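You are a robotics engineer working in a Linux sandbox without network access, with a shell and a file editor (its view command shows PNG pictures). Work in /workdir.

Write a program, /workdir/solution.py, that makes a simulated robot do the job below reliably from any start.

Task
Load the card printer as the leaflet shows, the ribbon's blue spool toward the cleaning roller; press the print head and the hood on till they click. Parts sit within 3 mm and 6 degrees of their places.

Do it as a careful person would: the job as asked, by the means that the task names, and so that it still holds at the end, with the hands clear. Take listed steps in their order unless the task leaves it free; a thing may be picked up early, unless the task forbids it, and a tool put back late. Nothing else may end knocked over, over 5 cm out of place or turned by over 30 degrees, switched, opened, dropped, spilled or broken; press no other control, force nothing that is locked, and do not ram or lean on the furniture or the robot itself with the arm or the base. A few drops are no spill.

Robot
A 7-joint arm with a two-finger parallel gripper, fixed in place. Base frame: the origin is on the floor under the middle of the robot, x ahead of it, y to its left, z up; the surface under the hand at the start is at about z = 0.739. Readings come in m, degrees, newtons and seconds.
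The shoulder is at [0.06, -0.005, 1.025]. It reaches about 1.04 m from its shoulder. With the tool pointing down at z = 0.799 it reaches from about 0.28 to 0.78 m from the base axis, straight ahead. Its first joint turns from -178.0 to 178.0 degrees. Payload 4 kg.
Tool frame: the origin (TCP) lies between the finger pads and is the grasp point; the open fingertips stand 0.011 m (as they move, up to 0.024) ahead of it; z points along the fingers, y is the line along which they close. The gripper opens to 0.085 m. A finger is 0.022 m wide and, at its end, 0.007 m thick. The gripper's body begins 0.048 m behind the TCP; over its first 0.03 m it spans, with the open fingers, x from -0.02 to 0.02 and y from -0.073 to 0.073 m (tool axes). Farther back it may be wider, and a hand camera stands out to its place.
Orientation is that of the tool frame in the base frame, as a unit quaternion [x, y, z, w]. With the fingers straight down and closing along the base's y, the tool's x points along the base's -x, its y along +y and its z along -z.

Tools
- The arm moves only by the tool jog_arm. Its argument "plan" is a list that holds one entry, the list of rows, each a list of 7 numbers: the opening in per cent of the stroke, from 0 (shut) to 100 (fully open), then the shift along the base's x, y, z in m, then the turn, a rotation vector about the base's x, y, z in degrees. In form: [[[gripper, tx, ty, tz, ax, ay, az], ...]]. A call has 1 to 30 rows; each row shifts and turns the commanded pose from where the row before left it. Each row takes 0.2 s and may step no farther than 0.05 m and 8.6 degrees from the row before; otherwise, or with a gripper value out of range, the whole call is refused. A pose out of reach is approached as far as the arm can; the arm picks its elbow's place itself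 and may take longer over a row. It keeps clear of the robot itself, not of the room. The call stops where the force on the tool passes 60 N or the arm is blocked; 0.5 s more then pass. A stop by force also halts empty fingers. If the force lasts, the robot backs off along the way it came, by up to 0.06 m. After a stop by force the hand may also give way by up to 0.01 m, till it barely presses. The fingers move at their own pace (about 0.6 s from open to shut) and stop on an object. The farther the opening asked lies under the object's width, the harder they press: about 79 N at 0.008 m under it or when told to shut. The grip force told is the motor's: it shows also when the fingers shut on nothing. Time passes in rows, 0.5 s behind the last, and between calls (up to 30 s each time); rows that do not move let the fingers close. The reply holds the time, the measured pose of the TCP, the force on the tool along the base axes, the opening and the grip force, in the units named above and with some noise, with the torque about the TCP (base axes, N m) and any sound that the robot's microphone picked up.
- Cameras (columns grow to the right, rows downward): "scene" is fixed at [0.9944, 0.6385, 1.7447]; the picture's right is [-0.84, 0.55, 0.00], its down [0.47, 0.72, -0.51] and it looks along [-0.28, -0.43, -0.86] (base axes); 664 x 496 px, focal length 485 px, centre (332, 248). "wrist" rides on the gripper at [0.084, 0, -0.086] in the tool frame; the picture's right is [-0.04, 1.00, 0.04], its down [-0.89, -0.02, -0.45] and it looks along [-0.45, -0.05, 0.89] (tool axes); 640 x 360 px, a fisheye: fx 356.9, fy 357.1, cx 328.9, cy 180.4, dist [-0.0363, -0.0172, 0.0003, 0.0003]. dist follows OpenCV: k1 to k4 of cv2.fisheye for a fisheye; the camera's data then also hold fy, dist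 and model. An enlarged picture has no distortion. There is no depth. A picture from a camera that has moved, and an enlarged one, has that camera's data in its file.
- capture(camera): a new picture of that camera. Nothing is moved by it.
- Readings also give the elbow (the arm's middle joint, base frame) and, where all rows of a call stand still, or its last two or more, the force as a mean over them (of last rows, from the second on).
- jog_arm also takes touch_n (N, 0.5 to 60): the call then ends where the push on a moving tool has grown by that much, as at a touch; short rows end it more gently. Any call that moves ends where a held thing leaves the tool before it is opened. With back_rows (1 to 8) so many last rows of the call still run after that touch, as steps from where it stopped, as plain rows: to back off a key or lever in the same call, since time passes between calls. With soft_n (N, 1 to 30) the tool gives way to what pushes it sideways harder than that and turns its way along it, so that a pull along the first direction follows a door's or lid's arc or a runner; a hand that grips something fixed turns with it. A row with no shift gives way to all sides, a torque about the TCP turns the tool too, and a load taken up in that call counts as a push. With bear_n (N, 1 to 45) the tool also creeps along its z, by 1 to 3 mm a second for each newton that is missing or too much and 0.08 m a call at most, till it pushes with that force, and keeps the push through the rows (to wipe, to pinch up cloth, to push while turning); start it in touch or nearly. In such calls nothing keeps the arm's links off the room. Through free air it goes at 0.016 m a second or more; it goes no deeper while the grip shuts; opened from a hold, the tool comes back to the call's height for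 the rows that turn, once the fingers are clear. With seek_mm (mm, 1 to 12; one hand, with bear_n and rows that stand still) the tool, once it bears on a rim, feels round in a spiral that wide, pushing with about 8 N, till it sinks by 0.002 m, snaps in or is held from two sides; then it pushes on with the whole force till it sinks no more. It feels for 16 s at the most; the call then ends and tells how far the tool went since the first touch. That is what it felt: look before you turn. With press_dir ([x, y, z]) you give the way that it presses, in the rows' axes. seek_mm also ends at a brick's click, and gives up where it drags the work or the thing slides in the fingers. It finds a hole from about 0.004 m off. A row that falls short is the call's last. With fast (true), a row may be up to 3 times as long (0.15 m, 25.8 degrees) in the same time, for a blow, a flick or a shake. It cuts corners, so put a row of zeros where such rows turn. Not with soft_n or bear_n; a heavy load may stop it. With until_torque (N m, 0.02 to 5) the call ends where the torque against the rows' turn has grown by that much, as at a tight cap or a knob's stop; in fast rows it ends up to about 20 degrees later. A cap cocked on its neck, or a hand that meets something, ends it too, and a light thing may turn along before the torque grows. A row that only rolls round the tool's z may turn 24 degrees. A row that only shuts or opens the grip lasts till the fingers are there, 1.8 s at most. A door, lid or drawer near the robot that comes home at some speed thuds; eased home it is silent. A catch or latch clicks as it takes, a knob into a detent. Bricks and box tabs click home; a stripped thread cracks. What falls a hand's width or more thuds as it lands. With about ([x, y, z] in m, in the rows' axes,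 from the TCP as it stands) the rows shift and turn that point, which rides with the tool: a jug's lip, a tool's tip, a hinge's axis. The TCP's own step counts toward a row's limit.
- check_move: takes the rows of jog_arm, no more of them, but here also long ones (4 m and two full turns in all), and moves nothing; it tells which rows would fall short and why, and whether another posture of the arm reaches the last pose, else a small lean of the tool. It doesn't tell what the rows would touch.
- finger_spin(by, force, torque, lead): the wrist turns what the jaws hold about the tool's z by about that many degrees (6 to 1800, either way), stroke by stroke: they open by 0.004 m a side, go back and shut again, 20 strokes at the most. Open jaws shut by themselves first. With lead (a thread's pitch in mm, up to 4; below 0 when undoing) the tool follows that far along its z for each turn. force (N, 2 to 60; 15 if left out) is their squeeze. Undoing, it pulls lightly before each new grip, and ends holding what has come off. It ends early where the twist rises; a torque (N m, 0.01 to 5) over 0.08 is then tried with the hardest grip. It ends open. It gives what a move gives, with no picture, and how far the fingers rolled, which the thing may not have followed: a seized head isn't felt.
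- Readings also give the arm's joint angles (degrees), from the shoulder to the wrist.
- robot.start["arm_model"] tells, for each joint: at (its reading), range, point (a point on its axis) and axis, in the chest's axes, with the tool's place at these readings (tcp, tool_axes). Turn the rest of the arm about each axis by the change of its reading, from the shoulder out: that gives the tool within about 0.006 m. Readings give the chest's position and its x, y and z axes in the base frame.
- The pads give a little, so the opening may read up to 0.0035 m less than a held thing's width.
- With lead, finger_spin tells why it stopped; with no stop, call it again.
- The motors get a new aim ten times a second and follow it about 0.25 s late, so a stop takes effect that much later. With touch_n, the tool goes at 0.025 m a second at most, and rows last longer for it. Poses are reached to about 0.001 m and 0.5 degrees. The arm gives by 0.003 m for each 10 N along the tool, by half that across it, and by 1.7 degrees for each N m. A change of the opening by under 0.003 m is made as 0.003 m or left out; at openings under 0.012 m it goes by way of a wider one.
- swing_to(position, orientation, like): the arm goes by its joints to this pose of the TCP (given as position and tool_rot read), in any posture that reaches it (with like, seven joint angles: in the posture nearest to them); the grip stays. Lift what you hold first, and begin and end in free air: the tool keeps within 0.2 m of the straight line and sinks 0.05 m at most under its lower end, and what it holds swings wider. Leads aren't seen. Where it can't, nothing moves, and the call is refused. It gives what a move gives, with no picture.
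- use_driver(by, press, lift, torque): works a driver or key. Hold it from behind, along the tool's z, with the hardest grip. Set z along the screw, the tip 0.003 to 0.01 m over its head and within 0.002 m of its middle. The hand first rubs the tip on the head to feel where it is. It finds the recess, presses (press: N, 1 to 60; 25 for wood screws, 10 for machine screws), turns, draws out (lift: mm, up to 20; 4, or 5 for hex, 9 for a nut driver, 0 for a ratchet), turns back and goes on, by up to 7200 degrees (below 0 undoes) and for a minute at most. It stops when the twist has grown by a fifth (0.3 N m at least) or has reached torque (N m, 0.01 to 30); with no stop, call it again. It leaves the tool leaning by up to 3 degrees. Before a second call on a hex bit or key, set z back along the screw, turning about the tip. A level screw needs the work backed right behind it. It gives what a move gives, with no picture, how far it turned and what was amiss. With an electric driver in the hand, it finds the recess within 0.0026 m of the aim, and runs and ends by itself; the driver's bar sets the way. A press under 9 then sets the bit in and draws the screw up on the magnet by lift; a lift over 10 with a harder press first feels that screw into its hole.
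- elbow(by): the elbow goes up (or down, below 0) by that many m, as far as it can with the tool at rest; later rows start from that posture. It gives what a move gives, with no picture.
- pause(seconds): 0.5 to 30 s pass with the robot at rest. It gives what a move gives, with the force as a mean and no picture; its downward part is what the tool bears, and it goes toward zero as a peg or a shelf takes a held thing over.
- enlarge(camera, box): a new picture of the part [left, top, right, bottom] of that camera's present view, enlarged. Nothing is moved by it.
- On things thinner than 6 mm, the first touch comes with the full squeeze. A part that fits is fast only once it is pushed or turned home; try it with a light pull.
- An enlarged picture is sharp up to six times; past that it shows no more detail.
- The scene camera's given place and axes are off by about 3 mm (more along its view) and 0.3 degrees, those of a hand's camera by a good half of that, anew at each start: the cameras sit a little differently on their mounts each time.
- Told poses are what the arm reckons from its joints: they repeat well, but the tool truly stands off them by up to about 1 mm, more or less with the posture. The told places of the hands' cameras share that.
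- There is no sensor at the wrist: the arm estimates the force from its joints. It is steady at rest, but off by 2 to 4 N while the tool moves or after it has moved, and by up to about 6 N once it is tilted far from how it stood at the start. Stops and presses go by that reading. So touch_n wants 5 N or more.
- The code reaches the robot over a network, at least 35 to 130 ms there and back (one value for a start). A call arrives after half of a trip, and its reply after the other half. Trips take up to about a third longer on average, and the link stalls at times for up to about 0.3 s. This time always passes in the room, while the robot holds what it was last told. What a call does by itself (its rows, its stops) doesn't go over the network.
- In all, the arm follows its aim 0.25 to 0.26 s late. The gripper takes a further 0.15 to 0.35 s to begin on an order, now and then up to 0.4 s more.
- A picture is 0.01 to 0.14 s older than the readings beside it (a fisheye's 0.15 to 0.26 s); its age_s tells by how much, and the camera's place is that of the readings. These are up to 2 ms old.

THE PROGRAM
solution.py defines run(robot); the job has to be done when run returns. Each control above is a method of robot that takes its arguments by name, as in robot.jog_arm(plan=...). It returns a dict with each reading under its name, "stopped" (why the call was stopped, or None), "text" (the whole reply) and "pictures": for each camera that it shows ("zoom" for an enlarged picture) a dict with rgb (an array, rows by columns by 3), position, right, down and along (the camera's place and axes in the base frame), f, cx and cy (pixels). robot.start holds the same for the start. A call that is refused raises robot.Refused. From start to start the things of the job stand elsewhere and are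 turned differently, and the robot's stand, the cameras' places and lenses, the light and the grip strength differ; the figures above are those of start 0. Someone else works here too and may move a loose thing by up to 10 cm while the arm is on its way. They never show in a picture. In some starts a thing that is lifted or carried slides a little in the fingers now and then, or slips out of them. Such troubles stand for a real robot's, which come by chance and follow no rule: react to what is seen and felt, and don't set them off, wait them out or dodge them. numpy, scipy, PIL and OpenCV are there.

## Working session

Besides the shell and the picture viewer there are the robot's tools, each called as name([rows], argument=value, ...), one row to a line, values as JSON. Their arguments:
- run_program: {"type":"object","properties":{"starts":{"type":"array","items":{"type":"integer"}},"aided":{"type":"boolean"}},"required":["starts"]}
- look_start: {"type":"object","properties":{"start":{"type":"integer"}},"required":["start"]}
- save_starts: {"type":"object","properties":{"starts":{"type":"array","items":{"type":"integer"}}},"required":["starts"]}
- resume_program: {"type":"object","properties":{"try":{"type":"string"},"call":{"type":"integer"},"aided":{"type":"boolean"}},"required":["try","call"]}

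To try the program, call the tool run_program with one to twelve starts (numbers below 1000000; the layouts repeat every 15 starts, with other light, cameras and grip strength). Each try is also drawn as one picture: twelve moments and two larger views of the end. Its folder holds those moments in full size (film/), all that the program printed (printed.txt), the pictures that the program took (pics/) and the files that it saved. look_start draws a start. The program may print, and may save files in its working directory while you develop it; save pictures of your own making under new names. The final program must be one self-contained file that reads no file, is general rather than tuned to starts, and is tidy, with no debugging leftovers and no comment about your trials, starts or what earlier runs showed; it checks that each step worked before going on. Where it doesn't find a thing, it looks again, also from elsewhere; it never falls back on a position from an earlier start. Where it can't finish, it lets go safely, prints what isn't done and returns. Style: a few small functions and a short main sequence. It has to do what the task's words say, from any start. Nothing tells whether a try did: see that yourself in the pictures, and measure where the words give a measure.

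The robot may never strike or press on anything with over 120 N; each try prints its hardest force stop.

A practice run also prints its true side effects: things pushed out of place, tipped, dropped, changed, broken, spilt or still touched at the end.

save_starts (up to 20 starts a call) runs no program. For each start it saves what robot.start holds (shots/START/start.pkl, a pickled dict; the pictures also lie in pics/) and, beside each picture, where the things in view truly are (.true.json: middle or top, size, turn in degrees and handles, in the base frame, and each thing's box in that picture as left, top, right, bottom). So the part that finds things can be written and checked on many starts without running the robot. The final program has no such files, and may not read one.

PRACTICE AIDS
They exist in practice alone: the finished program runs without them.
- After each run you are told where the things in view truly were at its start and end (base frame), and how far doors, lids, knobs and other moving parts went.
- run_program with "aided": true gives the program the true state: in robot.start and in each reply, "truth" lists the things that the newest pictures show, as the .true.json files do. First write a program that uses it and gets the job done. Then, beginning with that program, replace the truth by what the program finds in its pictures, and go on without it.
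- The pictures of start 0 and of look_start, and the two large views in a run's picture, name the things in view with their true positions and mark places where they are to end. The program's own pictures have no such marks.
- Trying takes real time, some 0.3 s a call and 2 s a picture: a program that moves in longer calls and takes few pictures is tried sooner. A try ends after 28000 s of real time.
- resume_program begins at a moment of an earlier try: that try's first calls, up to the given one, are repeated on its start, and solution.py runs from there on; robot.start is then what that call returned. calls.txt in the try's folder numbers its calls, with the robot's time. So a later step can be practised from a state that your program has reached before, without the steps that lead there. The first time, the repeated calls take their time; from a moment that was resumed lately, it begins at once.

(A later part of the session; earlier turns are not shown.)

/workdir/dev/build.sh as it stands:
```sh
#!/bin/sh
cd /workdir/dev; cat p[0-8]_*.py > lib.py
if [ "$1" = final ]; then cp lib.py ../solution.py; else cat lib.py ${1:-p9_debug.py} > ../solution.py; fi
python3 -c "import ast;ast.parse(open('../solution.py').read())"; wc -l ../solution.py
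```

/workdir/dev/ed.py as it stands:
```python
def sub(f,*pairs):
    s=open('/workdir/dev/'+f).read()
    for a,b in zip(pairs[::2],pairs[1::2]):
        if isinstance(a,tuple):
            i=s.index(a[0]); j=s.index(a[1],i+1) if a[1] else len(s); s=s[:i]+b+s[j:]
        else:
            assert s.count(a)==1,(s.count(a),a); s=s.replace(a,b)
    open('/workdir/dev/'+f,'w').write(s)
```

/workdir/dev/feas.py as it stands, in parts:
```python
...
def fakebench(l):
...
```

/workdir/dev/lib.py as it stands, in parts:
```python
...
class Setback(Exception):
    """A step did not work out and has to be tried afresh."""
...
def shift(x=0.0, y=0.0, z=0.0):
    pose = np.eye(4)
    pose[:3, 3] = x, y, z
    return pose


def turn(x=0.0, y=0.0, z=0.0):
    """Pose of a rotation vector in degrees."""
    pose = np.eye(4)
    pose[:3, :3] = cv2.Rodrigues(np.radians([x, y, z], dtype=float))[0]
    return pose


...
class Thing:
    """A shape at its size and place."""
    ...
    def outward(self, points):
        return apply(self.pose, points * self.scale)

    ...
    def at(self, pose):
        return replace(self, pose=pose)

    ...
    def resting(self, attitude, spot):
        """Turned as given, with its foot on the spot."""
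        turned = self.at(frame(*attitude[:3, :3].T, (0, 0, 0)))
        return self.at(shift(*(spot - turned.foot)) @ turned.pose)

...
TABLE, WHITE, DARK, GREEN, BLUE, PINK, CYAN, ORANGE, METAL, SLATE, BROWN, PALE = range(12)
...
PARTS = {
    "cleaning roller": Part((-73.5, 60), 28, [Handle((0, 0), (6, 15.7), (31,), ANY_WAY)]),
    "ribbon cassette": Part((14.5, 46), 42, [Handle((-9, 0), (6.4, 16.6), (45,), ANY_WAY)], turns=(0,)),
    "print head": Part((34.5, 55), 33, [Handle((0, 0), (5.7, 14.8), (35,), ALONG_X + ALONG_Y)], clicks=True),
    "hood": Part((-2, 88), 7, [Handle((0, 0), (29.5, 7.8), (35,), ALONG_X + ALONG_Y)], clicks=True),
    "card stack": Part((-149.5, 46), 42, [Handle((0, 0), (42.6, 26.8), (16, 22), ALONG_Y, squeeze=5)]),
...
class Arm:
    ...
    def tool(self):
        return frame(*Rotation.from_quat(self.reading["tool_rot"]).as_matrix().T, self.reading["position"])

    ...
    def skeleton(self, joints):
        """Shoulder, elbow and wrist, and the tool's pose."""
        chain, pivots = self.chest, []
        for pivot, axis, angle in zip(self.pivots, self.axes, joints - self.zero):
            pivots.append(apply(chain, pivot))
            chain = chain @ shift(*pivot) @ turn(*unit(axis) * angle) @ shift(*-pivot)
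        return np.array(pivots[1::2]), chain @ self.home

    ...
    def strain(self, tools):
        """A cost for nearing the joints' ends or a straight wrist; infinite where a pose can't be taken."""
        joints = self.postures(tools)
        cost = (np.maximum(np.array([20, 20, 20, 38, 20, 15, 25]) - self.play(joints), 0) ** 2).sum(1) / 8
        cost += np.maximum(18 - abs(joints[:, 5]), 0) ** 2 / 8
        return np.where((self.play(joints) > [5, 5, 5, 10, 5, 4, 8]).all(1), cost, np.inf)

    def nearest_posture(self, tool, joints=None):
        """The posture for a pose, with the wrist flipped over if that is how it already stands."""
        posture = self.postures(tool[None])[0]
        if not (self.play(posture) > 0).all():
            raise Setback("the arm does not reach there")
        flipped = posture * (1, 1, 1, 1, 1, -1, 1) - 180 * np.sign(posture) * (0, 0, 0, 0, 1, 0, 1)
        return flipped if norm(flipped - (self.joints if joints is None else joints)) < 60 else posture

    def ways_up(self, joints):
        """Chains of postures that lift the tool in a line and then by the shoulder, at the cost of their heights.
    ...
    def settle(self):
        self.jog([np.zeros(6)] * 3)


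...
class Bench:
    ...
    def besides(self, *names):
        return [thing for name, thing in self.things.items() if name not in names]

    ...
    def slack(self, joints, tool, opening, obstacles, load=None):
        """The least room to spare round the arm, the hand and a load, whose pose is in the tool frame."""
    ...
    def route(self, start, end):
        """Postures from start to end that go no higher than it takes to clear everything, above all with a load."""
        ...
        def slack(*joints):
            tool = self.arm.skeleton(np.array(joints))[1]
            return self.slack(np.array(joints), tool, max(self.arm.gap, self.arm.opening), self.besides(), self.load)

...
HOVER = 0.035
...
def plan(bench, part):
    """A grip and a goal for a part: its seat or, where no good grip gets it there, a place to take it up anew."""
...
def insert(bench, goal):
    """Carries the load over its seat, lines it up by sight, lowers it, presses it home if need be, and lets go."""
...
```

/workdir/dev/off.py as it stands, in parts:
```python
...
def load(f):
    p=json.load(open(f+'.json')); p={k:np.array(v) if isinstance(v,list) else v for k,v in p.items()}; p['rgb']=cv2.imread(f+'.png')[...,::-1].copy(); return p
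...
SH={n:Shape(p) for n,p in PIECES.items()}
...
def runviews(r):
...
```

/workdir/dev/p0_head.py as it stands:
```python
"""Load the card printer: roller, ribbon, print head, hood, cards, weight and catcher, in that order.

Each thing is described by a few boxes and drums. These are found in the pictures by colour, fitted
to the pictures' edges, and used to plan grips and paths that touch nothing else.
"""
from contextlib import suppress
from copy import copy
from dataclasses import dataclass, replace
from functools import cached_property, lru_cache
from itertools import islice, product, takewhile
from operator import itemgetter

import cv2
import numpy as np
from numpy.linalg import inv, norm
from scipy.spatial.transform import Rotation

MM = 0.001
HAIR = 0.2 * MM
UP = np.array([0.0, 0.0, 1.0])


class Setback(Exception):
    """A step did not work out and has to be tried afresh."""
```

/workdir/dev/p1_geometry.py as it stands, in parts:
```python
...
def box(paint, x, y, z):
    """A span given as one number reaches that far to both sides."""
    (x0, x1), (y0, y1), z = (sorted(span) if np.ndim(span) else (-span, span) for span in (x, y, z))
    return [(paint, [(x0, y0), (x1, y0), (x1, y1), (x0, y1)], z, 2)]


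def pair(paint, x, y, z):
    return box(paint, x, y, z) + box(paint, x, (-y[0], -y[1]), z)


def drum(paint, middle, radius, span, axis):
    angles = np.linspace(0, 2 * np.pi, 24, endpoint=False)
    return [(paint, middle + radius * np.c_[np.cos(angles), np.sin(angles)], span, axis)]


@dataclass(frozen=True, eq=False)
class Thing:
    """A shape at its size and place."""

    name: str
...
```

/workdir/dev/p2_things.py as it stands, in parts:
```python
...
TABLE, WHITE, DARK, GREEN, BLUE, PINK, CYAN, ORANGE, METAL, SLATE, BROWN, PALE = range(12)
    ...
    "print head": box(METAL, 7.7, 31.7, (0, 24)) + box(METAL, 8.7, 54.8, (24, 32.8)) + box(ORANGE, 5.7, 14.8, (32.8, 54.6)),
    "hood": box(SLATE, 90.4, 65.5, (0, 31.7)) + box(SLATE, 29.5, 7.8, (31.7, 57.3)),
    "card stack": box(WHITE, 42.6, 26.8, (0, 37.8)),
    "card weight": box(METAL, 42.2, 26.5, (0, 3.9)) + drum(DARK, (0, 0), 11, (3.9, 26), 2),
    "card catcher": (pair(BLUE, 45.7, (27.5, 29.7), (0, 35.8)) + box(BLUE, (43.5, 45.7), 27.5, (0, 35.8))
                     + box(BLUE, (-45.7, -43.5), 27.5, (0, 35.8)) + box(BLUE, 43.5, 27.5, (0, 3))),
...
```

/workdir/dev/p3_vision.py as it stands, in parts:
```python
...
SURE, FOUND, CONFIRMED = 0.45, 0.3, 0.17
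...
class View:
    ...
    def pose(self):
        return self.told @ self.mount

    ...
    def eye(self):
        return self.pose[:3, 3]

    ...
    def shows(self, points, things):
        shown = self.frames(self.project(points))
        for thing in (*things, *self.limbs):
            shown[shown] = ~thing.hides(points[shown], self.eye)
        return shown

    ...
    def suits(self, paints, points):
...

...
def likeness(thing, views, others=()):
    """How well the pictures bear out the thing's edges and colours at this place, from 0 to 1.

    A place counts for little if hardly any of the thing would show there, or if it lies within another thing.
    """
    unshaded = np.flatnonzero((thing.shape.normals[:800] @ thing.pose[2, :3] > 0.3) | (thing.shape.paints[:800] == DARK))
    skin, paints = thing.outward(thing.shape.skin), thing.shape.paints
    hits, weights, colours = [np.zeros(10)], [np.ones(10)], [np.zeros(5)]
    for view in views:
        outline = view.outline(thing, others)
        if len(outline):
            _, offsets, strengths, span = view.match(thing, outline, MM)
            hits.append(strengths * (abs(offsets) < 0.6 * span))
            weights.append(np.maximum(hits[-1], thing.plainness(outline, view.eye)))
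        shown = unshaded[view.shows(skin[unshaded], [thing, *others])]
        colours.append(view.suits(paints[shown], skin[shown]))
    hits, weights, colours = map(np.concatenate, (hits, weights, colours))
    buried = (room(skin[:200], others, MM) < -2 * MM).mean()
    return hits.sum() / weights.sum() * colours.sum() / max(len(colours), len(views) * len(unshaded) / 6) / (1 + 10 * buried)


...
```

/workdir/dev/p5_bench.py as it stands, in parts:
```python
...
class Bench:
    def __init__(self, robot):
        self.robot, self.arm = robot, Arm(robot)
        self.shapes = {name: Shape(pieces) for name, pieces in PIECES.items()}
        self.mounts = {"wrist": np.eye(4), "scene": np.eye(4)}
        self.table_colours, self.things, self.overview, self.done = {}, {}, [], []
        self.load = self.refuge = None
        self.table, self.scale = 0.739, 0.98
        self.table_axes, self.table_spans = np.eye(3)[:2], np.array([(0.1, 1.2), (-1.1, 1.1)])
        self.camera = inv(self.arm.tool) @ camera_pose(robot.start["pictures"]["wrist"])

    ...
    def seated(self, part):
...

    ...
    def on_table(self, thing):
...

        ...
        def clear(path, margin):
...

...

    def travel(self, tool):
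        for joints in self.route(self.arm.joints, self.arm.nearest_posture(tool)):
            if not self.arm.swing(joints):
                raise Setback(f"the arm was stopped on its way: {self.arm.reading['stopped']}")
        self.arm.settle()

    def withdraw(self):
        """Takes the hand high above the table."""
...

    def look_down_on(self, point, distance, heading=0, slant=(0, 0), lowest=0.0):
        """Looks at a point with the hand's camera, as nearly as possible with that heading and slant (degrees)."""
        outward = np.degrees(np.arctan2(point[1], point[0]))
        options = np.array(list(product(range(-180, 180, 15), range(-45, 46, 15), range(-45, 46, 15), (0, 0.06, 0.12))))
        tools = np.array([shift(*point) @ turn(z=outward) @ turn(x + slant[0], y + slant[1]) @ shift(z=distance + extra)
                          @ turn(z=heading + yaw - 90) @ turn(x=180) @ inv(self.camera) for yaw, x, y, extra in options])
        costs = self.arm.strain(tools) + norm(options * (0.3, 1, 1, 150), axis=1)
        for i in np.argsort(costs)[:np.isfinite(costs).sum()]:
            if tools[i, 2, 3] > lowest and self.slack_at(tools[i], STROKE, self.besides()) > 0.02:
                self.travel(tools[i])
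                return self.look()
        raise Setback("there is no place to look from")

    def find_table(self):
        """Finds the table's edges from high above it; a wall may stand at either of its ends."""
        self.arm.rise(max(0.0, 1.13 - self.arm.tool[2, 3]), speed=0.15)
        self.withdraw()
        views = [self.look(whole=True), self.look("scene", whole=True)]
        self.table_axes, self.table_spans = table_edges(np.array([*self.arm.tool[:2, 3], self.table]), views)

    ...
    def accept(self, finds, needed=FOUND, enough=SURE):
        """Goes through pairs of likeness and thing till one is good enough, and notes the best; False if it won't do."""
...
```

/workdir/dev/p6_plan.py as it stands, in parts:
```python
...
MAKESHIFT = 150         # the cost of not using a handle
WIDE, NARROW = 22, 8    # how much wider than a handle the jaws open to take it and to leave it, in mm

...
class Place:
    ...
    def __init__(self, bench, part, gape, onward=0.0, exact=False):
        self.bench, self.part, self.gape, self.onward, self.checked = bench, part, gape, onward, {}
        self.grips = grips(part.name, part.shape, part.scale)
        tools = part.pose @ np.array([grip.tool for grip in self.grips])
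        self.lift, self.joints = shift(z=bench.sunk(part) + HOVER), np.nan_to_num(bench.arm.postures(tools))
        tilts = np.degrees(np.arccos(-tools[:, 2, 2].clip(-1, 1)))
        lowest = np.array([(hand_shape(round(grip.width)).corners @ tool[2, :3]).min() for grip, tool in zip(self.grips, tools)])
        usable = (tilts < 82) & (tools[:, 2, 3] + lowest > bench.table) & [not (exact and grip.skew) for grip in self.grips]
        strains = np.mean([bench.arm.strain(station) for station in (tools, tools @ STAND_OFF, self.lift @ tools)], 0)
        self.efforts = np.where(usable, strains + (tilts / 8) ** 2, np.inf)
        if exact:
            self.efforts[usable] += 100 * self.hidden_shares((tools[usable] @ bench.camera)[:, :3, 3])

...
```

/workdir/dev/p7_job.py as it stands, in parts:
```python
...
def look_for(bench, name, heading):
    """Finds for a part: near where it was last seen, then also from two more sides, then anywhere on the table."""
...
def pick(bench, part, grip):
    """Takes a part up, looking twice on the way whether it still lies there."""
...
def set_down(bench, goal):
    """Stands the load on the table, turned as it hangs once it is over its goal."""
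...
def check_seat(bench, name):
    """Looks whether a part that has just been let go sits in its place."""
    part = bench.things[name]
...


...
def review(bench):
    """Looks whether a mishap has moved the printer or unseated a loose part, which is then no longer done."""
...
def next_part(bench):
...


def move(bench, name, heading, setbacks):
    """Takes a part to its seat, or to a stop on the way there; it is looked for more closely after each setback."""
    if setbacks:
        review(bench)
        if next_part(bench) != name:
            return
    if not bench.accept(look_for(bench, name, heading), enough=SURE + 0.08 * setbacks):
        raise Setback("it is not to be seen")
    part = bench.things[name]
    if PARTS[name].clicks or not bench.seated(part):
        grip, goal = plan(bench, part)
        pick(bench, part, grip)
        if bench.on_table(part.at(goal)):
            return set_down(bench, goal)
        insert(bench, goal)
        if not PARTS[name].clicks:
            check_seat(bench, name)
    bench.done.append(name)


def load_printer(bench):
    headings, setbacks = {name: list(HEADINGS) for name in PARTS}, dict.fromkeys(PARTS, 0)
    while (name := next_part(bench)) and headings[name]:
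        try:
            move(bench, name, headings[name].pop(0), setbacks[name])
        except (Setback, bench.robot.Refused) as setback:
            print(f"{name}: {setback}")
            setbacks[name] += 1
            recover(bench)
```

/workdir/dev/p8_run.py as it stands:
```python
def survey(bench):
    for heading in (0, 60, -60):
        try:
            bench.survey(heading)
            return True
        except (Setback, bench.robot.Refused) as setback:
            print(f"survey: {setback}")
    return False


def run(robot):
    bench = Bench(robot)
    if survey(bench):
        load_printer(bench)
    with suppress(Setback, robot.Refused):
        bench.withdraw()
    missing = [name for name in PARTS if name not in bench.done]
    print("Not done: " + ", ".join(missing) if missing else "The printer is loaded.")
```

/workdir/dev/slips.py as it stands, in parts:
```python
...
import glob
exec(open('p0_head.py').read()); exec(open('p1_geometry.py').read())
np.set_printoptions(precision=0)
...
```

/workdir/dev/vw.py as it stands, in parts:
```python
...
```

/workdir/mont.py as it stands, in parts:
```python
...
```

```bash
cd /workdir/dev && export OMP_NUM_THREADS=1 && N=stack python3 vw.py 023_start30 372 && cp /tmp/a.png /tmp/b.png && N=stack python3 vw.py 023_start28 379 381 && python3 -c "
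import cv2,numpy as np
a=cv2.imread('/tmp/a.png');b=cv2.imread('/tmp/b.png');cv2.imwrite('/tmp/a.png',np.vstack([b[:,:800],a[:,:800]]))"; python3 tr.py 023_start28 150 260 | grep -v "^[0-9]* swing\|settle" | head -70
```

```text
150 glide<let_go [-18.8 -5.4 56.7] g50 [438.8 -380.5 826.1] F[1.3 2.1 -0.6] gap50.5/0 
   fit printer [47, 48] 0.78 [0.2 0.3 0.0] [-0.0 0.0 0.0]
   fit ribbon cassette [47, 48] 0.66 [0.1 0.1 0.2] [0.0 -0.0 -0.0]
   fit cleaning roller [47, 48] 0.73 [-0.6 0.1 -0.1] [-0.2 1.0 -0.3]
   fit card catcher [49, 50] 0.44 [-0.3 -0.1 -0.0] [0.0 -0.0 -1.0]
   fit card catcher [49, 50] 0.27 [0.0 0.0 0.0] [-0.0 0.0 0.0]
   fit print head [49, 50] 0.80 [0.2 0.1 0.0] [-0.0 0.0 0.5]
   161 PLAN print head w28 c26 tilt 18>70 goal [ 0.42 -0.44 0.74]
   fit print head [51] 0.82 [0.7 -0.2 -0.0] [0.0 0.0 -0.1]
167 glide<pick [17.4 4.3 -57.4] g50 [456.5 -374.7 767.2] F[0.6 1.6 2.1] gap50.5/0 
   fit print head [52] 0.73 [-0.2 -0.2 -0.0] [-0.0 -0.0 -0.3]
169 glide<pick [0.1 -0.2 0.7] g50 [457.2 -376.1 768.4] F[1.7 2.0 1.3] gap50.5/0 
171 glide<rise [0.0 0.0 35.0] g16 [457.1 -375.5 802.9] F[1.7 0.6 -2.2] gap28.4/31 
   fit print head [53, 54] 0.61 [0.2 -0.7 0.0] [-0.0 0.2 0.4]
   177 SIGHT in hand [ 0.01 -0.76 -0.01] [-0.15 0.22 -0.32] printer [0. 0.] 0.00
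178 glide<set_down [-1.4 0.4 -17.7] g16 [456.4 -374.4 784.8] F[1.1 1.5 -0.2] gap28.4/31 
179 glide<set_down [0.5 -0.7 -20.7] g16 [458.1 -376.5 767.7] F[1.3 2.0 5.1] gap28.4/31 
180 ease<let_go [0.8 -0.8 2.7] g16 [458.2 -376.6 767.9] F[0.9 1.6 1.3] gap28.4/31 
182 glide<let_go [-18.8 -5.1 56.8] g50 [439.3 -381.6 824.4] F[1.8 2.4 -1.6] gap50.5/0 
   fit printer [55, 56] 0.78 [-0.0 -0.0 0.0] [-0.0 0.0 0.0]
   fit ribbon cassette [55, 56] 0.65 [-0.0 -0.0 0.0] [-0.0 0.0 -0.0]
   fit cleaning roller [55, 56] 0.72 [-0.1 0.0 -0.0] [0.1 0.0 -0.1]
   fit card catcher [57, 58] 0.43 [0.2 0.3 -0.0] [0.0 -0.0 -1.2]
   fit card catcher [57, 58] 0.27 [0.0 0.3 -0.0] [0.0 0.0 0.3]
   fit print head [57, 58] 0.83 [0.6 0.5 0.0] [-0.0 0.0 0.2]
   193 PLAN print head w28 c26 tilt 19>70 goal [ 0.42 -0.44 0.74]
   fit print head [59] 0.81 [0.4 -0.4 -0.0] [-0.0 0.0 0.0]
199 glide<pick [17.1 4.4 -57.1] g50 [458.1 -376.0 767.5] F[1.9 0.0 1.8] gap50.5/0 
   fit print head [60] 0.67 [-0.2 -0.0 -0.0] [-0.0 -0.0 -0.3]
201 glide<pick [0.6 -0.4 0.2] g50 [458.6 -376.9 767.7] F[1.2 0.6 2.1] gap50.5/0 
203 glide<rise [0.0 0.0 35.0] g16 [459.3 -377.5 802.9] F[1.5 0.9 -0.1] gap28.4/30 
   fit print head [61, 62] 0.61 [-0.7 -0.1 0.3] [-0.2 0.7 0.4]
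   209 SIGHT in hand [ 0.61 0.11 -0.47] [-0.09 0.69 -0.36] printer [0. 0.] 0.00
210 glide<set_down [-0.0 -0.2 -18.2] g16 [459.6 -376.2 784.5] F[0.2 1.2 0.6] gap28.1/31 
211 glide<set_down [-0.5 -0.6 -21.6] g16 [459.5 -378.4 767.0] F[1.9 2.8 7.3] gap28.1/31 
212 ease<let_go [0.4 -1.2 3.8] g16 [459.1 -378.5 767.2] F[2.1 2.5 2.1] gap28.1/30 
214 glide<let_go [-19.3 -5.7 56.5] g50 [440.2 -384.2 823.2] F[1.2 1.5 -1.1] gap50.5/0 
   fit printer [63, 64] 0.77 [-0.0 -0.1 0.0] [-0.0 0.0 -0.0]
   fit ribbon cassette [63, 64] 0.64 [-0.1 0.0 -0.1] [0.0 0.1 -0.0]
   fit cleaning roller [63, 64] 0.73 [0.0 0.0 -0.0] [-0.1 -0.0 0.2]
   fit print head [65, 66] 0.77 [0.3 0.4 -0.0] [-0.0 -0.0 0.0]
   224 PLAN print head w28 c38 tilt 64>25 goal [0.65 0.1 0.79]
   fit print head [67] 0.83 [0.2 -0.7 -0.0] [-0.0 0.0 0.2]
233 glide<pick [50.8 14.9 -26.6] g50 [452.0 -381.1 764.1] F[1.8 1.8 -0.2] gap50.5/0 
   fit print head [68] 0.80 [-0.2 0.1 -0.0] [-0.0 -0.0 0.0]
235 glide<pick [-0.3 0.2 0.3] g50 [451.9 -380.9 764.8] F[1.0 2.6 0.1] gap50.5/0 
237 glide<rise [0.0 0.0 35.0] g16 [452.0 -380.7 799.5] F[2.0 1.5 -0.9] gap28.1/31 
   fit print head [70, 71] 0.68 [-1.3 -1.7 -1.2] [-0.4 0.4 -0.6]
   247 SIGHT in hand [-1.33 -0.6 2. ] [-0.33 -0.75 -0.03] printer [-0.04 -0.06] -0.01
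248 glide<insert [2.1 -0.1 -3.4] g16 [660.3 119.4 915.4] F[0.0 0.4 0.0] gap28.1/31 
249 glide<insert [0.1 0.4 -25.4] g16 [660.7 119.4 889.7] F[-0.1 0.1 1.0] gap28.1/32 
   fit print head [72, 73] 0.73 [0.1 0.4 0.1] [0.1 0.0 0.1]
   251 SIGHT in hand [ 0.4 0.03 -0.25] [-0.24 -0.04 -0.25] printer [-0.04 -0.05] -0.00
252 glide<line_up [-0.4 -0.2 -0.7] g16 [660.2 119.6 888.6] F[1.0 -0.3 -0.4] gap28.1/31 
253 glide<lower [0.1 -0.4 -40.6] g16 [660.7 119.0 859.1] F[0.2 -0.5 2.3] gap28.1/31 stopped in row 15: the force on the tool changed by as much 
254 glide<press [-0.1 -0.0 -3.0] g16 [660.7 119.0 859.1] F[-0.5 -0.7 5.9] gap28.1/31 
255 glide<press [-0.3 -0.0 -3.0] g16 [660.6 119.0 859.0] F[-2.0 -0.7 10.1] gap28.1/31 
256 glide<press [-0.5 -0.1 -3.0] g16 [660.6 119.1 858.9] F[-3.3 -1.0 15.7] gap28.1/31 
257 glide<press [-0.7 -0.1 -3.0] g16 [660.5 119.0 853.7] F[0.5 -0.6 10.8] gap28.1/31 
258 glide<press [-0.1 -0.0 -3.0] g16 [660.3 118.9 851.6] F[-0.6 -0.5 12.6] gap28.1/31  heard: snap
259 ease<lower [1.3 0.2 7.5] g16 [660.3 119.0 851.6] F[-0.5 -0.6 3.2] gap28.1/31 
260 ease<let_go [0.0 0.1 0.0] g16 [660.4 118.8 851.6] F[-0.5 -0.6 1.1] gap28.1/30 
```

View /tmp/a.png

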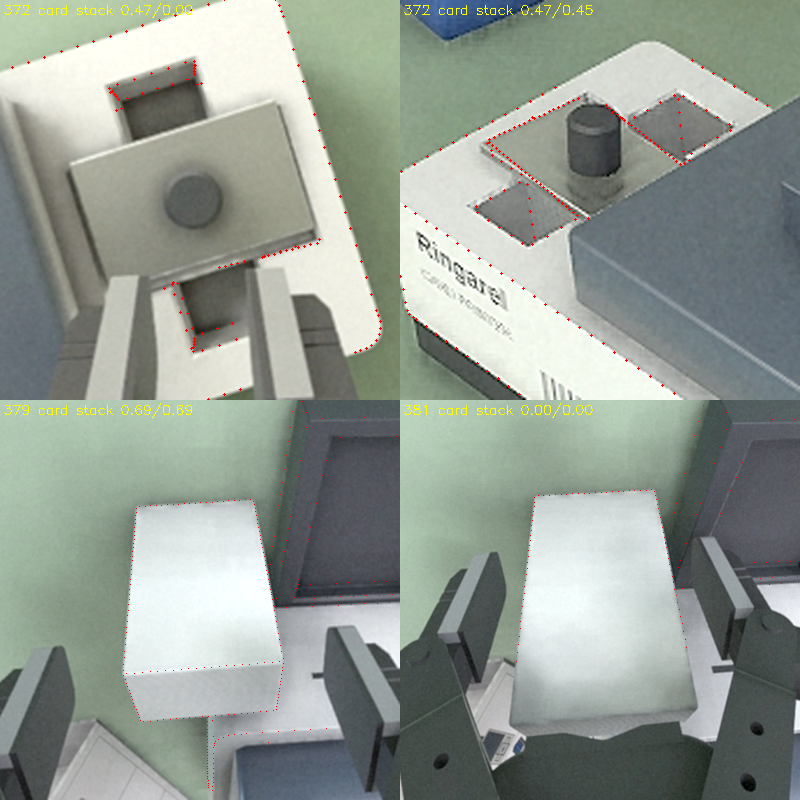

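```bash
cd /workdir/dev && cat mc.py; cat fall.py; cat u.py | head -40
```

```text
"""Monte Carlo: mc.py move|tumble seed count [part substring]"""
from feas import *
mode,seed,count=sys.argv[1],int(sys.argv[2]),int(sys.argv[3]); rng=np.random.default_rng(seed); names=[n for n in PARTS if len(sys.argv)<5 or any(a in n for a in sys.argv[4:])]
B={}; fails=0; T=[]
for trial in range(count):
    l=int(rng.integers(15)); n=names[rng.integers(len(names))]
    if l not in B: B[l]=fakebench(l); B[l].orig=dict(B[l].things)
    b=B[l]; b.things=dict(b.orig)
    for m in PARTS:
        if m==n: break
        b.things[m]=b.things[m].at(b.seats(m)[0])
    p=b.things[n]
    while True:
        a=rng.uniform(0,360); q=p.at(shift(*turn(z=a)[:3,0]*rng.uniform(.06,.1))@p.pose); att=''
        if mode=='tumble':
            att=['x90','y90','x180'][rng.integers(3)]; q=q.resting(turn(z=rng.uniform(0,360))@turn(**{att[0]:int(att[1:])}),q.foot)
        if b.inside(q.outward(q.shape.corners)).min()>.01 and min(o.distance(q.outward(q.shape.skin)).min() for o in b.besides(n))>.008: break
    b.things[n]=q; o=''; t0=time.time(); ok=False
    for k in range(4):
        p=b.things[n]
        try: g,goal=plan(b,p)
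        except Setback as e: break
        tl=lambda T: f"{np.degrees(np.arccos(min(1,-(T@g.tool)[2,2]))):.0f}"
        o+=f" | w{g.width:.0f} c{g.cost:.0f}{'SKEW'*bool(g.skew)} {tl(p.pose)}>{tl(goal)}"; b.things[n]=p.at(goal)
        if norm(goal[:3,3]-b.seats(n)[0][:3,3])<.012: ok=True; break
    T.append(time.time()-t0); fails+=not ok
    near=min((float(x.distance(q.outward(q.shape.skin)).min()),x.name) for x in b.besides(n))
    if not ok or T[-1]>40 or mode=='tumble' or any(int(c[1:4])>=150 for c in o.split() if c[0]=='c' and c[1:4].isdigit()): print('ok  ' if ok else 'FAIL',l,n,att,q.middle[:2].round(2),f'r{norm(q.middle[:2]):.2f} end{b.inside(q.middle)[1]:.2f} {near[1][-7:]} {near[0]:.2f}',o,f'{T[-1]:.0f}s',flush=True)
print('fails',fails,'of',count,'mean time',np.mean(T).round(1))
"""replays search_fallen: fall.py case numbers"""
from off import *
CASES=[('020_start19',102),('020_start19',127),('020_start22',139),('020_start22',236),('020_start22',411),('021_start24',313),('021_start25',369),('021_start27',172),('021_start27',315),('021_start30',68),('021_start30',162),('021_start29',66),('021_start29',159),('022_start24',304)]
TRUE={13:((.633,-.026,.836),3),5:((.651,-.029,.841),81),6:((.649,.119,.838),-122),8:((.595,.186,.764),109),10:((.676,.178,.832),94),12:((.698,.469,.771),55)}
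def case(i):
    s,d,V=runviews(CASES[i][0]); b=Bench.__new__(Bench); k=d['things']['printer'][1]
    for v in V: v.mount=d['mounts'][v.camera]
    c,nm,p0,p1,sc,vs,oth=[f for f in d['fits'] if f[0]==CASES[i][1] and len(f[5])==4][0]
    prev=[f for f in d['fits'] if f[5]==vs[:2] and f[1]==nm][0]
    b.things={n:Thing(n,SH[n],*x) for n,x in oth.items()}; b.table=b.things['printer'].pose[2,3]; b.table_axes,b.table_spans=d['axes'],d['spans']; b.scale=k
    return b,Thing(nm,SH[nm],prev[2],k),[V[i] for i in vs],Thing(nm,SH[nm],p1,k),sc
def show(b,t): T=inv(b.things['printer'].pose)@t.pose; return f"{(b.things['printer'].inward(t.middle)*1e3).round()} {Rot.from_matrix(T[:3,:3]).as_euler('ZYX',degrees=True).round()}"
def tile(b,t,views,label,Z=256):
    o=[]
    for v in views:
        crop=int(np.clip(1.7*t.radius*v.focal/norm(t.middle-v.eye),40,v.size.min()//2)); im=cv2.resize(draw(v,[t],b.besides(),crop=crop,zoom=Z/2/crop),(Z,Z)); cv2.putText(im,label,(3,14),0,.45,(0,255,255),1); o.append(im)
    return np.vstack(o)
if __name__=='__main__':
  for i in map(int,sys.argv[1:]):
    b,t0_,views,old,sc=case(i); t0=time.time()
    q,t=b.search_fallen(t0_,views); true=np.array(TRUE[i][0]) if i in TRUE else old.middle
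    print(i,t.name,f'{sc:.2f} > {q:.2f}',show(b,t),f'off {norm(t.middle-true)*1e3:.0f} away {norm((t0_.middle-true)[:2])*1e3:.0f} {time.time()-t0:.0f}s',flush=True)
    cv2.imwrite(f'/tmp/f{i}.png',tile(b,t,views[:2],f'{i} {q:.2f}'))
import numpy as np,cv2,pickle,json,sys
sys.path.insert(0,'/workdir')
from scipy.spatial.transform import Rotation as Rot
from mont import mont
np.set_printoptions(precision=4,suppress=True,linewidth=170)
def pose(R,p):
    T=np.eye(4);T[:3,:3]=R;T[:3,3]=p;return T
def rz(d): return Rot.from_euler('z',d,degrees=True).as_matrix()
def cam(p): return pose(np.c_[p['right'],p['down'],p['along']],p['position'])
def proj(p,X):
    c=(X-p['position'])@np.c_[p['right'],p['down'],p['along']]
    return c[...,:2]/c[...,2:]*p['f']+[p['cx'],p['cy']]
def ortho(p,T,xr,yr,res=.25,grid=10):
    xs=np.arange(xr[0],xr[1],res);ys=np.arange(yr[1],yr[0],-res)
    X=np.stack([*np.meshgrid(xs,ys),np.zeros((len(ys),len(xs)))],-1)/1000@T[:3,:3].T+T[:3,3]
    uv=(proj(p,X)-.5).astype(np.float32)
    im=cv2.remap(p['rgb'][...,::-1],uv[...,0],uv[...,1],cv2.INTER_CUBIC)
    im=np.clip((im/np.percentile(im,99.5))**.6*255,0,255).astype(np.uint8)
    for x in range(int(np.ceil(xr[0]/grid))*grid,xr[1],grid):
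        for y in range(int(np.ceil(yr[0]/grid))*grid,yr[1],grid):
            cv2.circle(im,(int((x-xr[0])/res),int((yr[1]-y)/res)),1,(0,0,255),-1)
        cv2.putText(im,str(x),(int((x-xr[0])/res)-12,12),0,.35,(0,0,255),1)
    for y in range(int(np.ceil(yr[0]/grid))*grid,yr[1],grid): cv2.putText(im,str(y),(2,int((yr[1]-y)/res)+4),0,.35,(0,0,255),1)
    return im
LAY={int(k):v for k,v in json.load(open('/workdir/dev/layouts.json')).items()}
```

```bash
cd /workdir/dev && export OMP_NUM_THREADS=1 && cat feas.py && cat > rb.py <<'EOF'
"""bench as it was at a call of a run"""
from feas import *
def benchat(run,call):
    r=glob.glob(f'/workdir/runs/{run}*')[0]; d=pickle.load(open(r+'/log.pkl','rb')); s=int(r.split('start')[1].strip('/').split('_')[0])
    b=fakebench(s%15); k=d['things']['printer'][1]
    c,nm,p0,p1,sc,vs,oth=[f for f in d['fits'] if f[0]<=call][-1]
    b.things={n:Thing(n,SH[n],*x) for n,x in oth.items()}; b.things[nm]=Thing(nm,SH[nm],p1,k); b.scale=k; b.table=b.things['printer'].pose[2,3]; b.table_axes,b.table_spans=d['axes'],d['spans']
    b.arm.reading=[x[2] for x in d['calls'][:call] if 'position' in x[2]][-1]
    return b,d,nm
if __name__=='__main__':
    b,d,nm=benchat('023_start28',171); p=b.things[nm]
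    g,goal=plan(b,p); print(goal[:3,3],b.table_spans)
    b.load=p.at(inv(b.arm.tool)@p.pose); del b.things[nm]; b.arm.opening=16
    T=shift(z=HOVER)@goal@inv(b.load.pose); e=b.arm.nearest_posture(T); np.set_printoptions(precision=1); print(b.arm.joints,e)
    sl=lambda j:b.slack(j,b.arm.skeleton(j)[1],28,b.besides(),b.load)
    for j in (b.arm.joints,e):
        for h,w in b.arm.ways_up(j): print(round(h,2),[round(sl(x)*1e3) for x in w])
    print([round(sl(j-20*np.eye(7)[1])*1e3) for j in np.linspace(b.arm.joints,e,12)])
EOF
python3 rb.py | awk 'NR<3 || NR%5==0 || length>40'
```

```text
from off import *
def fakebench(l):
    st=pickle.load(open(f'../shots/{l}/start.pkl','rb')); b=Bench(Fake(st)); b.shapes=SH
    for n in SH:
        t=truething(l,n)
        if t: b.things[n]=t
    p=b.things['printer']; b.scale=p.scale; b.table=p.pose[2,3]
    for n,t in b.things.items():
        if n in PARTS: b.things[n]=t.resting(t.pose,(*t.middle[:2],b.table))
    pic=st['pictures']['scene']; v=View('scene',pic,np.eye(4),b.arm.limbs(),None)
    px=v.project(grid(np.array([0.65,0.05,.739]),0.25,0.45,0.01)); co=v.image[v.cells(px[v.frames(px)])]; g=co[:,1]/(co.sum(1)+30); v.table_colour=np.median(co[g>np.percentile(g,40)],0)
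    ax,sp=table_edges(np.array([.6,0,.739]),[v])
    ys=[t.middle@ax[1] for t in b.things.values()]
    if abs(np.diff(sp[1])[0]-1.25)>.05: sp[1]=(sp[1,0],sp[1,0]+1.25) if pic['position'][1]>0 else (sp[1,1]-1.25,sp[1,1])
    sp[0]=(.22,1.02); b.table_axes,b.table_spans=ax,sp; b.dbg=f'{sp[1].round(2)} {min(ys):.2f} {max(ys):.2f}'
    return b
import off; off.bare=lambda p,v: np.ones(p.shape[:-1])
if __name__=='__main__':
  for l in map(int,sys.argv[1:]):
    b=fakebench(l); out=[]; t0=time.time()
    for n in PARTS:
        o=n[-6:]
        for k in range(2):
            p=b.things[n]
            try: g,goal=plan(b,p)
            except Setback as e: o+=' FAIL'; break
            tl=lambda T: f"{np.degrees(np.arccos(min(1,-(T@g.tool)[2,2]))):.0f}/{b.arm.postures((T@g.tool)[None])[0,3]:.0f}"
            o+=f" w{g.width:.0f} c{g.cost:.0f}{"SKEW"*bool(g.skew)} {tl(p.pose)}>{tl(goal)}"; b.things[n]=p.at(goal)
            if norm(goal[:3,3]-b.seats(n)[0][:3,3])<.01: break
        b.things[n]=p.at(b.seats(n)[0]); out.append(o)
    print(l,b.dbg,f'{time.time()-t0:.0f}s',' | '.join(out),flush=True)
[ 0.4    -0.44    0.7402] [[ 0.2254  1.0341]
 [-0.609   0.625 ]]
[-52.8  43.7   0.5  94.  -28.5  38.9 -89.2] [ -22.8   81.6    0.    37.4   52.5  109.  -132.7]
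0.82 [1, 1, 19]
1.0 [1, 1, 48]
0.89 [1, 45, 48]
1.15 [1, 45, 48]
0.97 [1, 48, 48]
1.29 [1, 48, 48]
1.06 [23, 23, 46]
0.88 [23, 46, 46]
1.0 [23, 46, 48]
0.94 [23, 28, 28]
1.08 [23, 28, 48]
[48, 48, 48, 48, 48, 48, 48, 48, 48, 43, 37, 39]
```

```bash
cd /workdir/dev && export OMP_NUM_THREADS=1 && cat > /tmp/t.py <<'EOF'
import sys; sys.path.insert(0,'/workdir/dev')
from rb import *
b,d,nm=benchat('023_start28',171); p=b.things[nm]
s,_,V=runviews('023_start28'); b.overview=V[2:6]
import off
off.bare=lambda points, views: np.max([view.suits(TABLE, points) for view in views], 0)
g,goal=plan(b,p); print(goal[:3,3])
b.load=p.at(inv(b.arm.tool)@p.pose); del b.things[nm]; b.arm.opening=16
T=shift(z=HOVER)@goal@inv(b.load.pose); e=b.arm.nearest_posture(T); np.set_printoptions(precision=1); print(b.arm.joints,e)
sl=lambda j:b.slack(j,b.arm.skeleton(j)[1],28,b.besides(),b.load)
for j in (b.arm.joints,e):
    print([(round(float(h),2),[round(sl(x)*1e3) for x in w]) for h,w in b.arm.ways_up(j)][::4])
for a in (0,20,42): print([round(sl(j-a*np.eye(7)[1])*1e3) for j in np.linspace(b.arm.joints,e,12)])
print(len(b.route(b.arm.joints,e)))
EOF
python3 /tmp/t.py
```

```text
[ 0.4    -0.44    0.7402]
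[-52.8  43.7   0.5  94.  -28.5  38.9 -89.2] [ -22.8   81.6    0.    37.4   52.5  109.  -132.7]
[(0.8, [1, 1, 1]), (0.9, [1, 1, 48]), (1.22, [1, 1, 48]), (0.92, [1, 45, 48]), (1.15, [1, 45, 48]), (0.94, [1, 48, 48]), (1.09, [1, 48, 48])]
[(0.97, [23, 23, 23]), (1.06, [23, 23, 46]), (1.36, [23, 23, 48]), (0.94, [23, 46, 48]), (1.14, [23, 46, 48]), (0.96, [23, 28, 32]), (1.08, [23, 28, 48])]
[1, -22, -43, -61, -75, -82, -81, -73, -56, -32, -1, 23]
[48, 48, 48, 48, 48, 48, 48, 48, 48, 43, 37, 39]
[48, 48, 48, 48, 48, 48, 48, 48, 48, 45, 44, 48]
4
```

```bash
cd /workdir/dev && export OMP_NUM_THREADS=1 && sed -i 's/^g,goal=plan(b,p)/off.free_spots=lambda b,p: iter([np.array([.42,-.44,b.table])])\ng,goal=plan(b,p)/' /tmp/t.py && python3 /tmp/t.py
```

```text
[ 0.42   -0.44    0.7402]
[-52.8  43.7   0.5  94.  -28.5  38.9 -89.2] [-87.9  59.5   0.  106.  -86.6  70.1 164.3]
[(0.8, [1, 1, 1]), (0.9, [1, 1, 48]), (1.22, [1, 1, 48]), (0.92, [1, 45, 48]), (1.15, [1, 45, 48]), (0.94, [1, 48, 48]), (1.09, [1, 48, 48])]
[(0.83, [35, 35, 35]), (0.91, [35, 35, 17]), (1.18, [35, 35, 34]), (0.93, [35, 41, 29]), (1.12, [35, 41, 35]), (0.96, [35, 41, 38]), (1.09, [35, 41, 40])]
[1, -10, -19, -27, -33, -36, -34, -26, -12, 0, 15, 35]
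[48, 48, 42, 30, 25, 22, 17, 20, 31, 36, 25, 6]
[48, 48, 48, 48, 48, 48, 48, 48, 48, 48, 46, 34]
4
```

```bash
cd /workdir/dev && export OMP_NUM_THREADS=1 && cat > /tmp/t.py <<'EOF'
import sys; sys.path.insert(0,'/workdir/dev')
from rb import *
b,d,nm=benchat('023_start28',171); p=b.things[nm]
b.load=p.at(inv(b.arm.tool)@p.pose); del b.things[nm]; b.arm.opening=16
np.set_printoptions(precision=1)
sl=lambda j:b.slack(j,b.arm.skeleton(j)[1],28,b.besides(),b.load)
for yaw in range(0,360,30):
    goal=p.resting(turn(z=yaw),np.array([.42,-.44,b.table])).pose
    T=shift(z=HOVER)@goal@inv(b.load.pose)
    try: e=b.arm.nearest_posture(T)
    except Setback: continue
    try: r=len(b.route(b.arm.joints,e))
    except Setback: r=None
    print(yaw,e,round(sl(e)*1e3),r, b.arm.strain(T[None]))
    if r is None and sl(e)>0:
        print([(round(float(h),2),[round(sl(x)*1e3) for x in w]) for h,w in b.arm.ways_up(e)][::3])
        for a in (0,20,42): print([round(sl(j-a*np.eye(7)[1])*1e3) for j in np.linspace(b.arm.joints,e,12)])
EOF
python3 /tmp/t.py
```

```text
30 [ -22.2   85.9    0.    26.9   54.1  113.2 -127.6] 3 4 [inf]
60 [ -15.    65.4    0.    82.4   67.    80.5 -148.9] 16 4 [0.]
90 [-15.   58.    0.  119.2 -75.7 -69.2   2.5] -19 3 [18.7]
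120 [-37.3  63.1   0.  143.2 -21.1 -94.3 -10.1] -33 None [inf]
150 [-77.   60.    0.  136.3  44.3 -81.3  11.7] -5 None [inf]
180 [-87.9  59.5   0.  106.  -86.6  70.1 164.3] 35 4 [25.5]
210 [-84.1  71.2   0.   65.1 -58.8  91.1 140.6] -90 5 [0.]
```

save_starts(starts=[28])

```text
shots/28: start.pkl, pics/000_scene.true.json, pics/000_wrist.true.json
```

```bash
cd /workdir/dev && export OMP_NUM_THREADS=1 && sed -i 's/b=fakebench(s%15)/b=fakebench(s if glob.glob(f"..\/shots\/{s}") else s%15)/' rb.py && python3 /tmp/t.py; python3 tr.py 023_start28 171 177
```

```text
30 [ -22.2   85.8    0.    27.    54.1  113.2 -127.7] 3 4 [inf]
60 [ -15.    65.4    0.    82.5   67.    80.5 -148.9] 16 4 [0.]
90 [-15.   58.    0.  119.3 -75.7 -69.1   2.5] -19 3 [18.8]
120 [-37.3  63.    0.  143.3 -21.1 -94.3 -10.1] -33 None [inf]
150 [-77.   59.9   0.  136.4  44.3 -81.3  11.7] -5 None [inf]
180 [-87.9  59.5   0.  106.1 -86.5  70.1 164.2] 35 4 [25.4]
210 [-84.2  71.1   0.   65.1 -58.7  91.2 140.6] -90 5 [0.]
171 glide<rise [0.0 0.0 35.0] g16 [457.1 -375.5 802.9] F[1.7 0.6 -2.2] gap28.4/31 
172 settle<recover [0.0 0.0 0.0] g16 [457.0 -375.4 802.8] F[1.8 0.6 -2.3] gap28.4/31 
173 swing<travel<_t  [461.8 -381.0 821.7] F[2.5 2.5 -0.7] gap28.4/31 
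174 swing<travel<_t  [458.0 -375.5 803.7] F[1.5 0.5 -0.3] gap28.4/31 
175 settle<travel [0.0 0.0 0.0] g16 [458.3 -375.5 803.3] F[1.8 0.4 -0.2] gap28.4/31 
   fit print head [53, 54] 0.61 [0.2 -0.7 0.0] [-0.0 0.2 0.4]
   177 SIGHT in hand [ 0.01 -0.76 -0.01] [-0.15 0.22 -0.32] printer [0. 0.] 0.00
```

```bash
cd /workdir/dev && export OMP_NUM_THREADS=1 && sed -i 's/inv(b.arm.tool)@p.pose/inv(b.arm.tool)@shift(z=.0345)@p.pose/' /tmp/t.py && python3 /tmp/t.py
```

```text
30 [ -24.4   81.2    0.    38.5   53.5  107.5 -132.4] 25 5 [4.]
60 [ -18.5   64.9    0.    84.3   70.1   78.3 -149.6] 15 4 [0.]
90 [-20.   58.2   0.  117.3 -71.3 -68.4   4.2] -3 3 [13.2]
120 [-40.1  60.6   0.  137.7 -18.4 -87.2  -6.4] -30 None [inf]
150 [-72.2  59.    0.  132.   40.4 -78.1   7.2] 2 5 [78.4]
180 [-83.4  59.7   0.  105.5  89.3 -68.9 -16.1] 35 None [0.]
[(0.83, [35, 35, 35]), (0.89, [35, 35, 21]), (1.0, [35, 35, 5]), (0.88, [35, 40, 40]), (0.93, [35, 40, 28]), (1.05, [35, 40, 22]), (0.93, [35, 40, 40]), (0.98, [35, 40, 34]), (1.09, [35, 40, 39])]
[19, 0, -20, -64, -97, -111, -117, -108, -86, -56, -13, 35]
[48, 11, -36, -77, -109, -130, -145, -150, -135, -103, -53, 5]
[48, 48, -2, -38, -65, -92, -105, -104, -88, -58, -14, 41]
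210 [-81.2  69.9   0.   68.9 -61.   88.1 141.8] -75 5 [0.]
```

```bash
cd /workdir/dev && python3 -c "
import pickle;print(pickle.load(open('../shots/28/start.pkl','rb'))['arm_model']['range'])"
```

```text
[[-175.0, 175.0], [-126.0, 126.0], [-175.0, 175.0], [2.0, 145.0], [-175.0, 175.0], [-117.0, 117.0], [-175.0, 175.0]]
```

```bash
cd /workdir/dev && export OMP_NUM_THREADS=1 && cat > /tmp/e.py <<'EOF'
import sys; sys.path.insert(0,'/workdir/dev')
from ed import sub
sub('p3_vision.py',
'''    unshaded = np.flatnonzero((thing.shape.normals[:800] @ thing.pose[2, :3] > 0.3) | (thing.shape.paints[:800] == DARK))
    skin, paints = thing.outward(thing.shape.skin), thing.shape.paints
''','''    skin, paints = thing.outward(thing.shape.skin[:800]), thing.shape.paints[:800]
    unshaded = (thing.shape.normals[:800] @ thing.pose[2, :3] > 0.3) | (paints == DARK)
    samples = np.r_[np.flatnonzero(unshaded), np.flatnonzero(~unshaded)[::8]]
''',
'shown = unshaded[view.shows(skin[unshaded], [thing, *others])]','shown = samples[view.shows(skin[samples], [thing, *others])]',
'len(views) * len(unshaded) / 6)','len(views) * len(samples) / 8)')
sub('p5_bench.py',
('    def travel(self, tool):','    def look_down_on'),
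'''    def open_air(self):
        """A pose high above the table."""
        return shift(0.6, self.arm.tool[1, 3] / 2, 1.17) @ turn(y=-17) @ turn(x=180)

    def travel(self, tool):
        """Takes the hand to a pose, by way of the open air if it has no room to turn otherwise."""
        start, end = self.arm.joints, self.arm.nearest_posture(tool)
        try:
            path = self.route(start, end)
        except Setback:
            between = self.arm.nearest_posture(self.open_air())
            path = self.route(start, between) + self.route(between, end)
        if not all(map(self.arm.swing, path)):
            raise Setback(f"the arm was stopped on its way: {self.arm.reading['stopped']}")
        self.arm.settle()

''',
'        self.withdraw()\n','        self.travel(self.open_air())\n',
'self.table_colours, self.things, self.overview, self.done = {}, {}, [], []',
'self.table_colours, self.things, self.overview, self.done, self.tried = {}, {}, [], [], []')
sub('p8_run.py','bench.withdraw()','bench.travel(bench.open_air())')
sub('p6_plan.py',
'''        self.efforts = np.where(usable, strains + (tilts / 8) ** 2, np.inf)
''','''        repeats = sum(norm((tools - tried) * (1, 1, 1, 10), axis=(1, 2)) < 0.7 for tried in bench.tried)
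        self.efforts = np.where(usable, strains + (tilts / 8) ** 2 + REPEAT * repeats ** 2, np.inf)
''',
'''WIDE, NARROW''','''REPEAT = 8              # the cost of a pose of the hand that has been tried for this part before
WIDE, NARROW''')
sub('p7_job.py',
('    if setbacks:\n        review','def load_printer'),
'''    if not bench.accept(look_for(bench, name, heading), enough=SURE + 0.08 * setbacks):
        raise Setback("it is not to be seen")
    if setbacks:
        review(bench)
        if next_part(bench) != name:
            return
    part = bench.things[name]
    if PARTS[name].clicks or not bench.seated(part):
        grip, goal = plan(bench, part)
        bench.tried += [part.pose @ grip.tool, goal @ grip.tool]
        pick(bench, part, grip)
        if bench.on_table(part.at(goal)):
            return set_down(bench, goal)
        insert(bench, goal)
        if not PARTS[name].clicks:
            check_seat(bench, name)
    bench.done.append(name)
    bench.tried.clear()


''')
EOF
python3 /tmp/e.py; grep -n withdraw p*.py; ./build.sh; (python3 fall.py 0 1 2 3 4 5 > /tmp/o1 &  python3 fall.py 6 7 9 10 11 13 > /tmp/o2; wait); cat /tmp/o1 /tmp/o2
```

```text
1459 ../solution.py
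0 ribbon cassette 0.25 > 0.66 [ 22.   2. 118.] [ 27. -24. -32.] off 7 away 36 133s
1 ribbon cassette 0.22 > 0.68 [ 22.   2. 118.] [ 27. -24. -32.] off 13 away 29 124s
2 print head 0.72 > 0.69 [ 75. 123.  10.] [126.  88.  25.] off 0 away 138 15s
3 hood 0.79 > 0.50 [ 31. -40.  85.] [   5.   10. -162.] off 26 away 45 114s
4 card catcher 0.72 > 0.72 [246. -60.  30.] [-44.  18.   1.] off 0 away 37 14s
5 card weight 0.54 > 0.82 [-152.    2.  100.] [-5.  3.  2.] off 1 away 4 37s
6 card weight 0.59 > 0.83 [-151.  -19.  101.] [-6.  1. -7.] off 1 away 85 53s
7 hood 0.62 > 0.70 [204. -36.  56.] [-73.  14.   4.] off 3 away 40 45s
9 cleaning roller 0.84 > 0.84 [-110.    5.  112.] [-8.  1.  0.] off 0 away 0 16s
10 print head 0.49 > 0.64 [29. -7. 91.] [-14.  -0. -41.] off 1 away 13 25s
11 cleaning roller 0.77 > 0.76 [-137.   62.  100.] [ -7. -79.  -1.] off 0 away 35 18s
13 card stack 0.48 > 0.92 [-155.  -17.   96.] [-84. -35. -33.] off 1 away 37 19s
```

```bash
cd /workdir/dev && export OMP_NUM_THREADS=1 && cat > /tmp/e.py <<'EOF'
import sys; sys.path.insert(0,'/workdir/dev')
from ed import sub
sub('p1_geometry.py','def drum(','''def walls(paint, x, y, z, thickness):
    return (pair(paint, x, (y - thickness, y), z)
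            + box(paint, (x - thickness, x), y - thickness, z) + box(paint, (-x, thickness - x), y - thickness, z))


def drum(''')
sub('p2_things.py',
'''"hood": box(SLATE, 90.4, 65.5, (0, 31.7)) + box''','''"hood": walls(SLATE, 90.4, 65.5, (0, 28.7), 3) + box(SLATE, 90.4, 65.5, (28.7, 31.7)) + box''',
('    "card catcher": (pair(BLUE','}\n\n\n@dataclass'),'''    "card catcher": walls(BLUE, 45.7, 29.7, (0, 35.8), 2.2) + box(BLUE, 43.5, 27.5, (0, 3)),
''')
sub('fall.py',"('022_start24',304)]","('022_start24',304),('023_start25',251)]")
EOF
python3 /tmp/e.py; ./build.sh; (python3 fall.py 3 8 > /tmp/o1 &  python3 fall.py 14 7 12 > /tmp/o2; wait); cat /tmp/o1 /tmp/o2; python3 -c "
import cv2,numpy as np
cv2.imwrite('/tmp/a.png',np.hstack([cv2.imread(f'/tmp/f{i}.png') for i in (3,7,8,12,14)]))"
```

```text
1463 ../solution.py
3 hood 0.79 > 0.79 [ 36. -48. 109.] [ 5. 10. 18.] off 0 away 45 115s
14 hood 0.51 > 0.52 [ 64. 222.  49.] [-114.    1.  -24.] off 0 away 113 33s
7 hood 0.62 > 0.69 [204. -35.  56.] [-73.  13.   4.] off 3 away 40 42s
12 ribbon cassette 0.33 > 0.52 [  91. -249.   36.] [ -95.  -38. -180.] off 1 away 143 97sTraceback (most recent call last):
  File "/workdir/dev/fall.py", line 22, in <module>
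    print(i,t.name,f'{sc:.2f} > {q:.2f}',show(b,t),f'off {norm(t.middle-true)*1e3:.0f} away {norm((t0_.middle-true)[:2])*1e3:.0f} {time.time()-t0:.0f}s',flush=True)
            ^^^^^^
AttributeError: 'NoneType' object has no attribute 'name'
```

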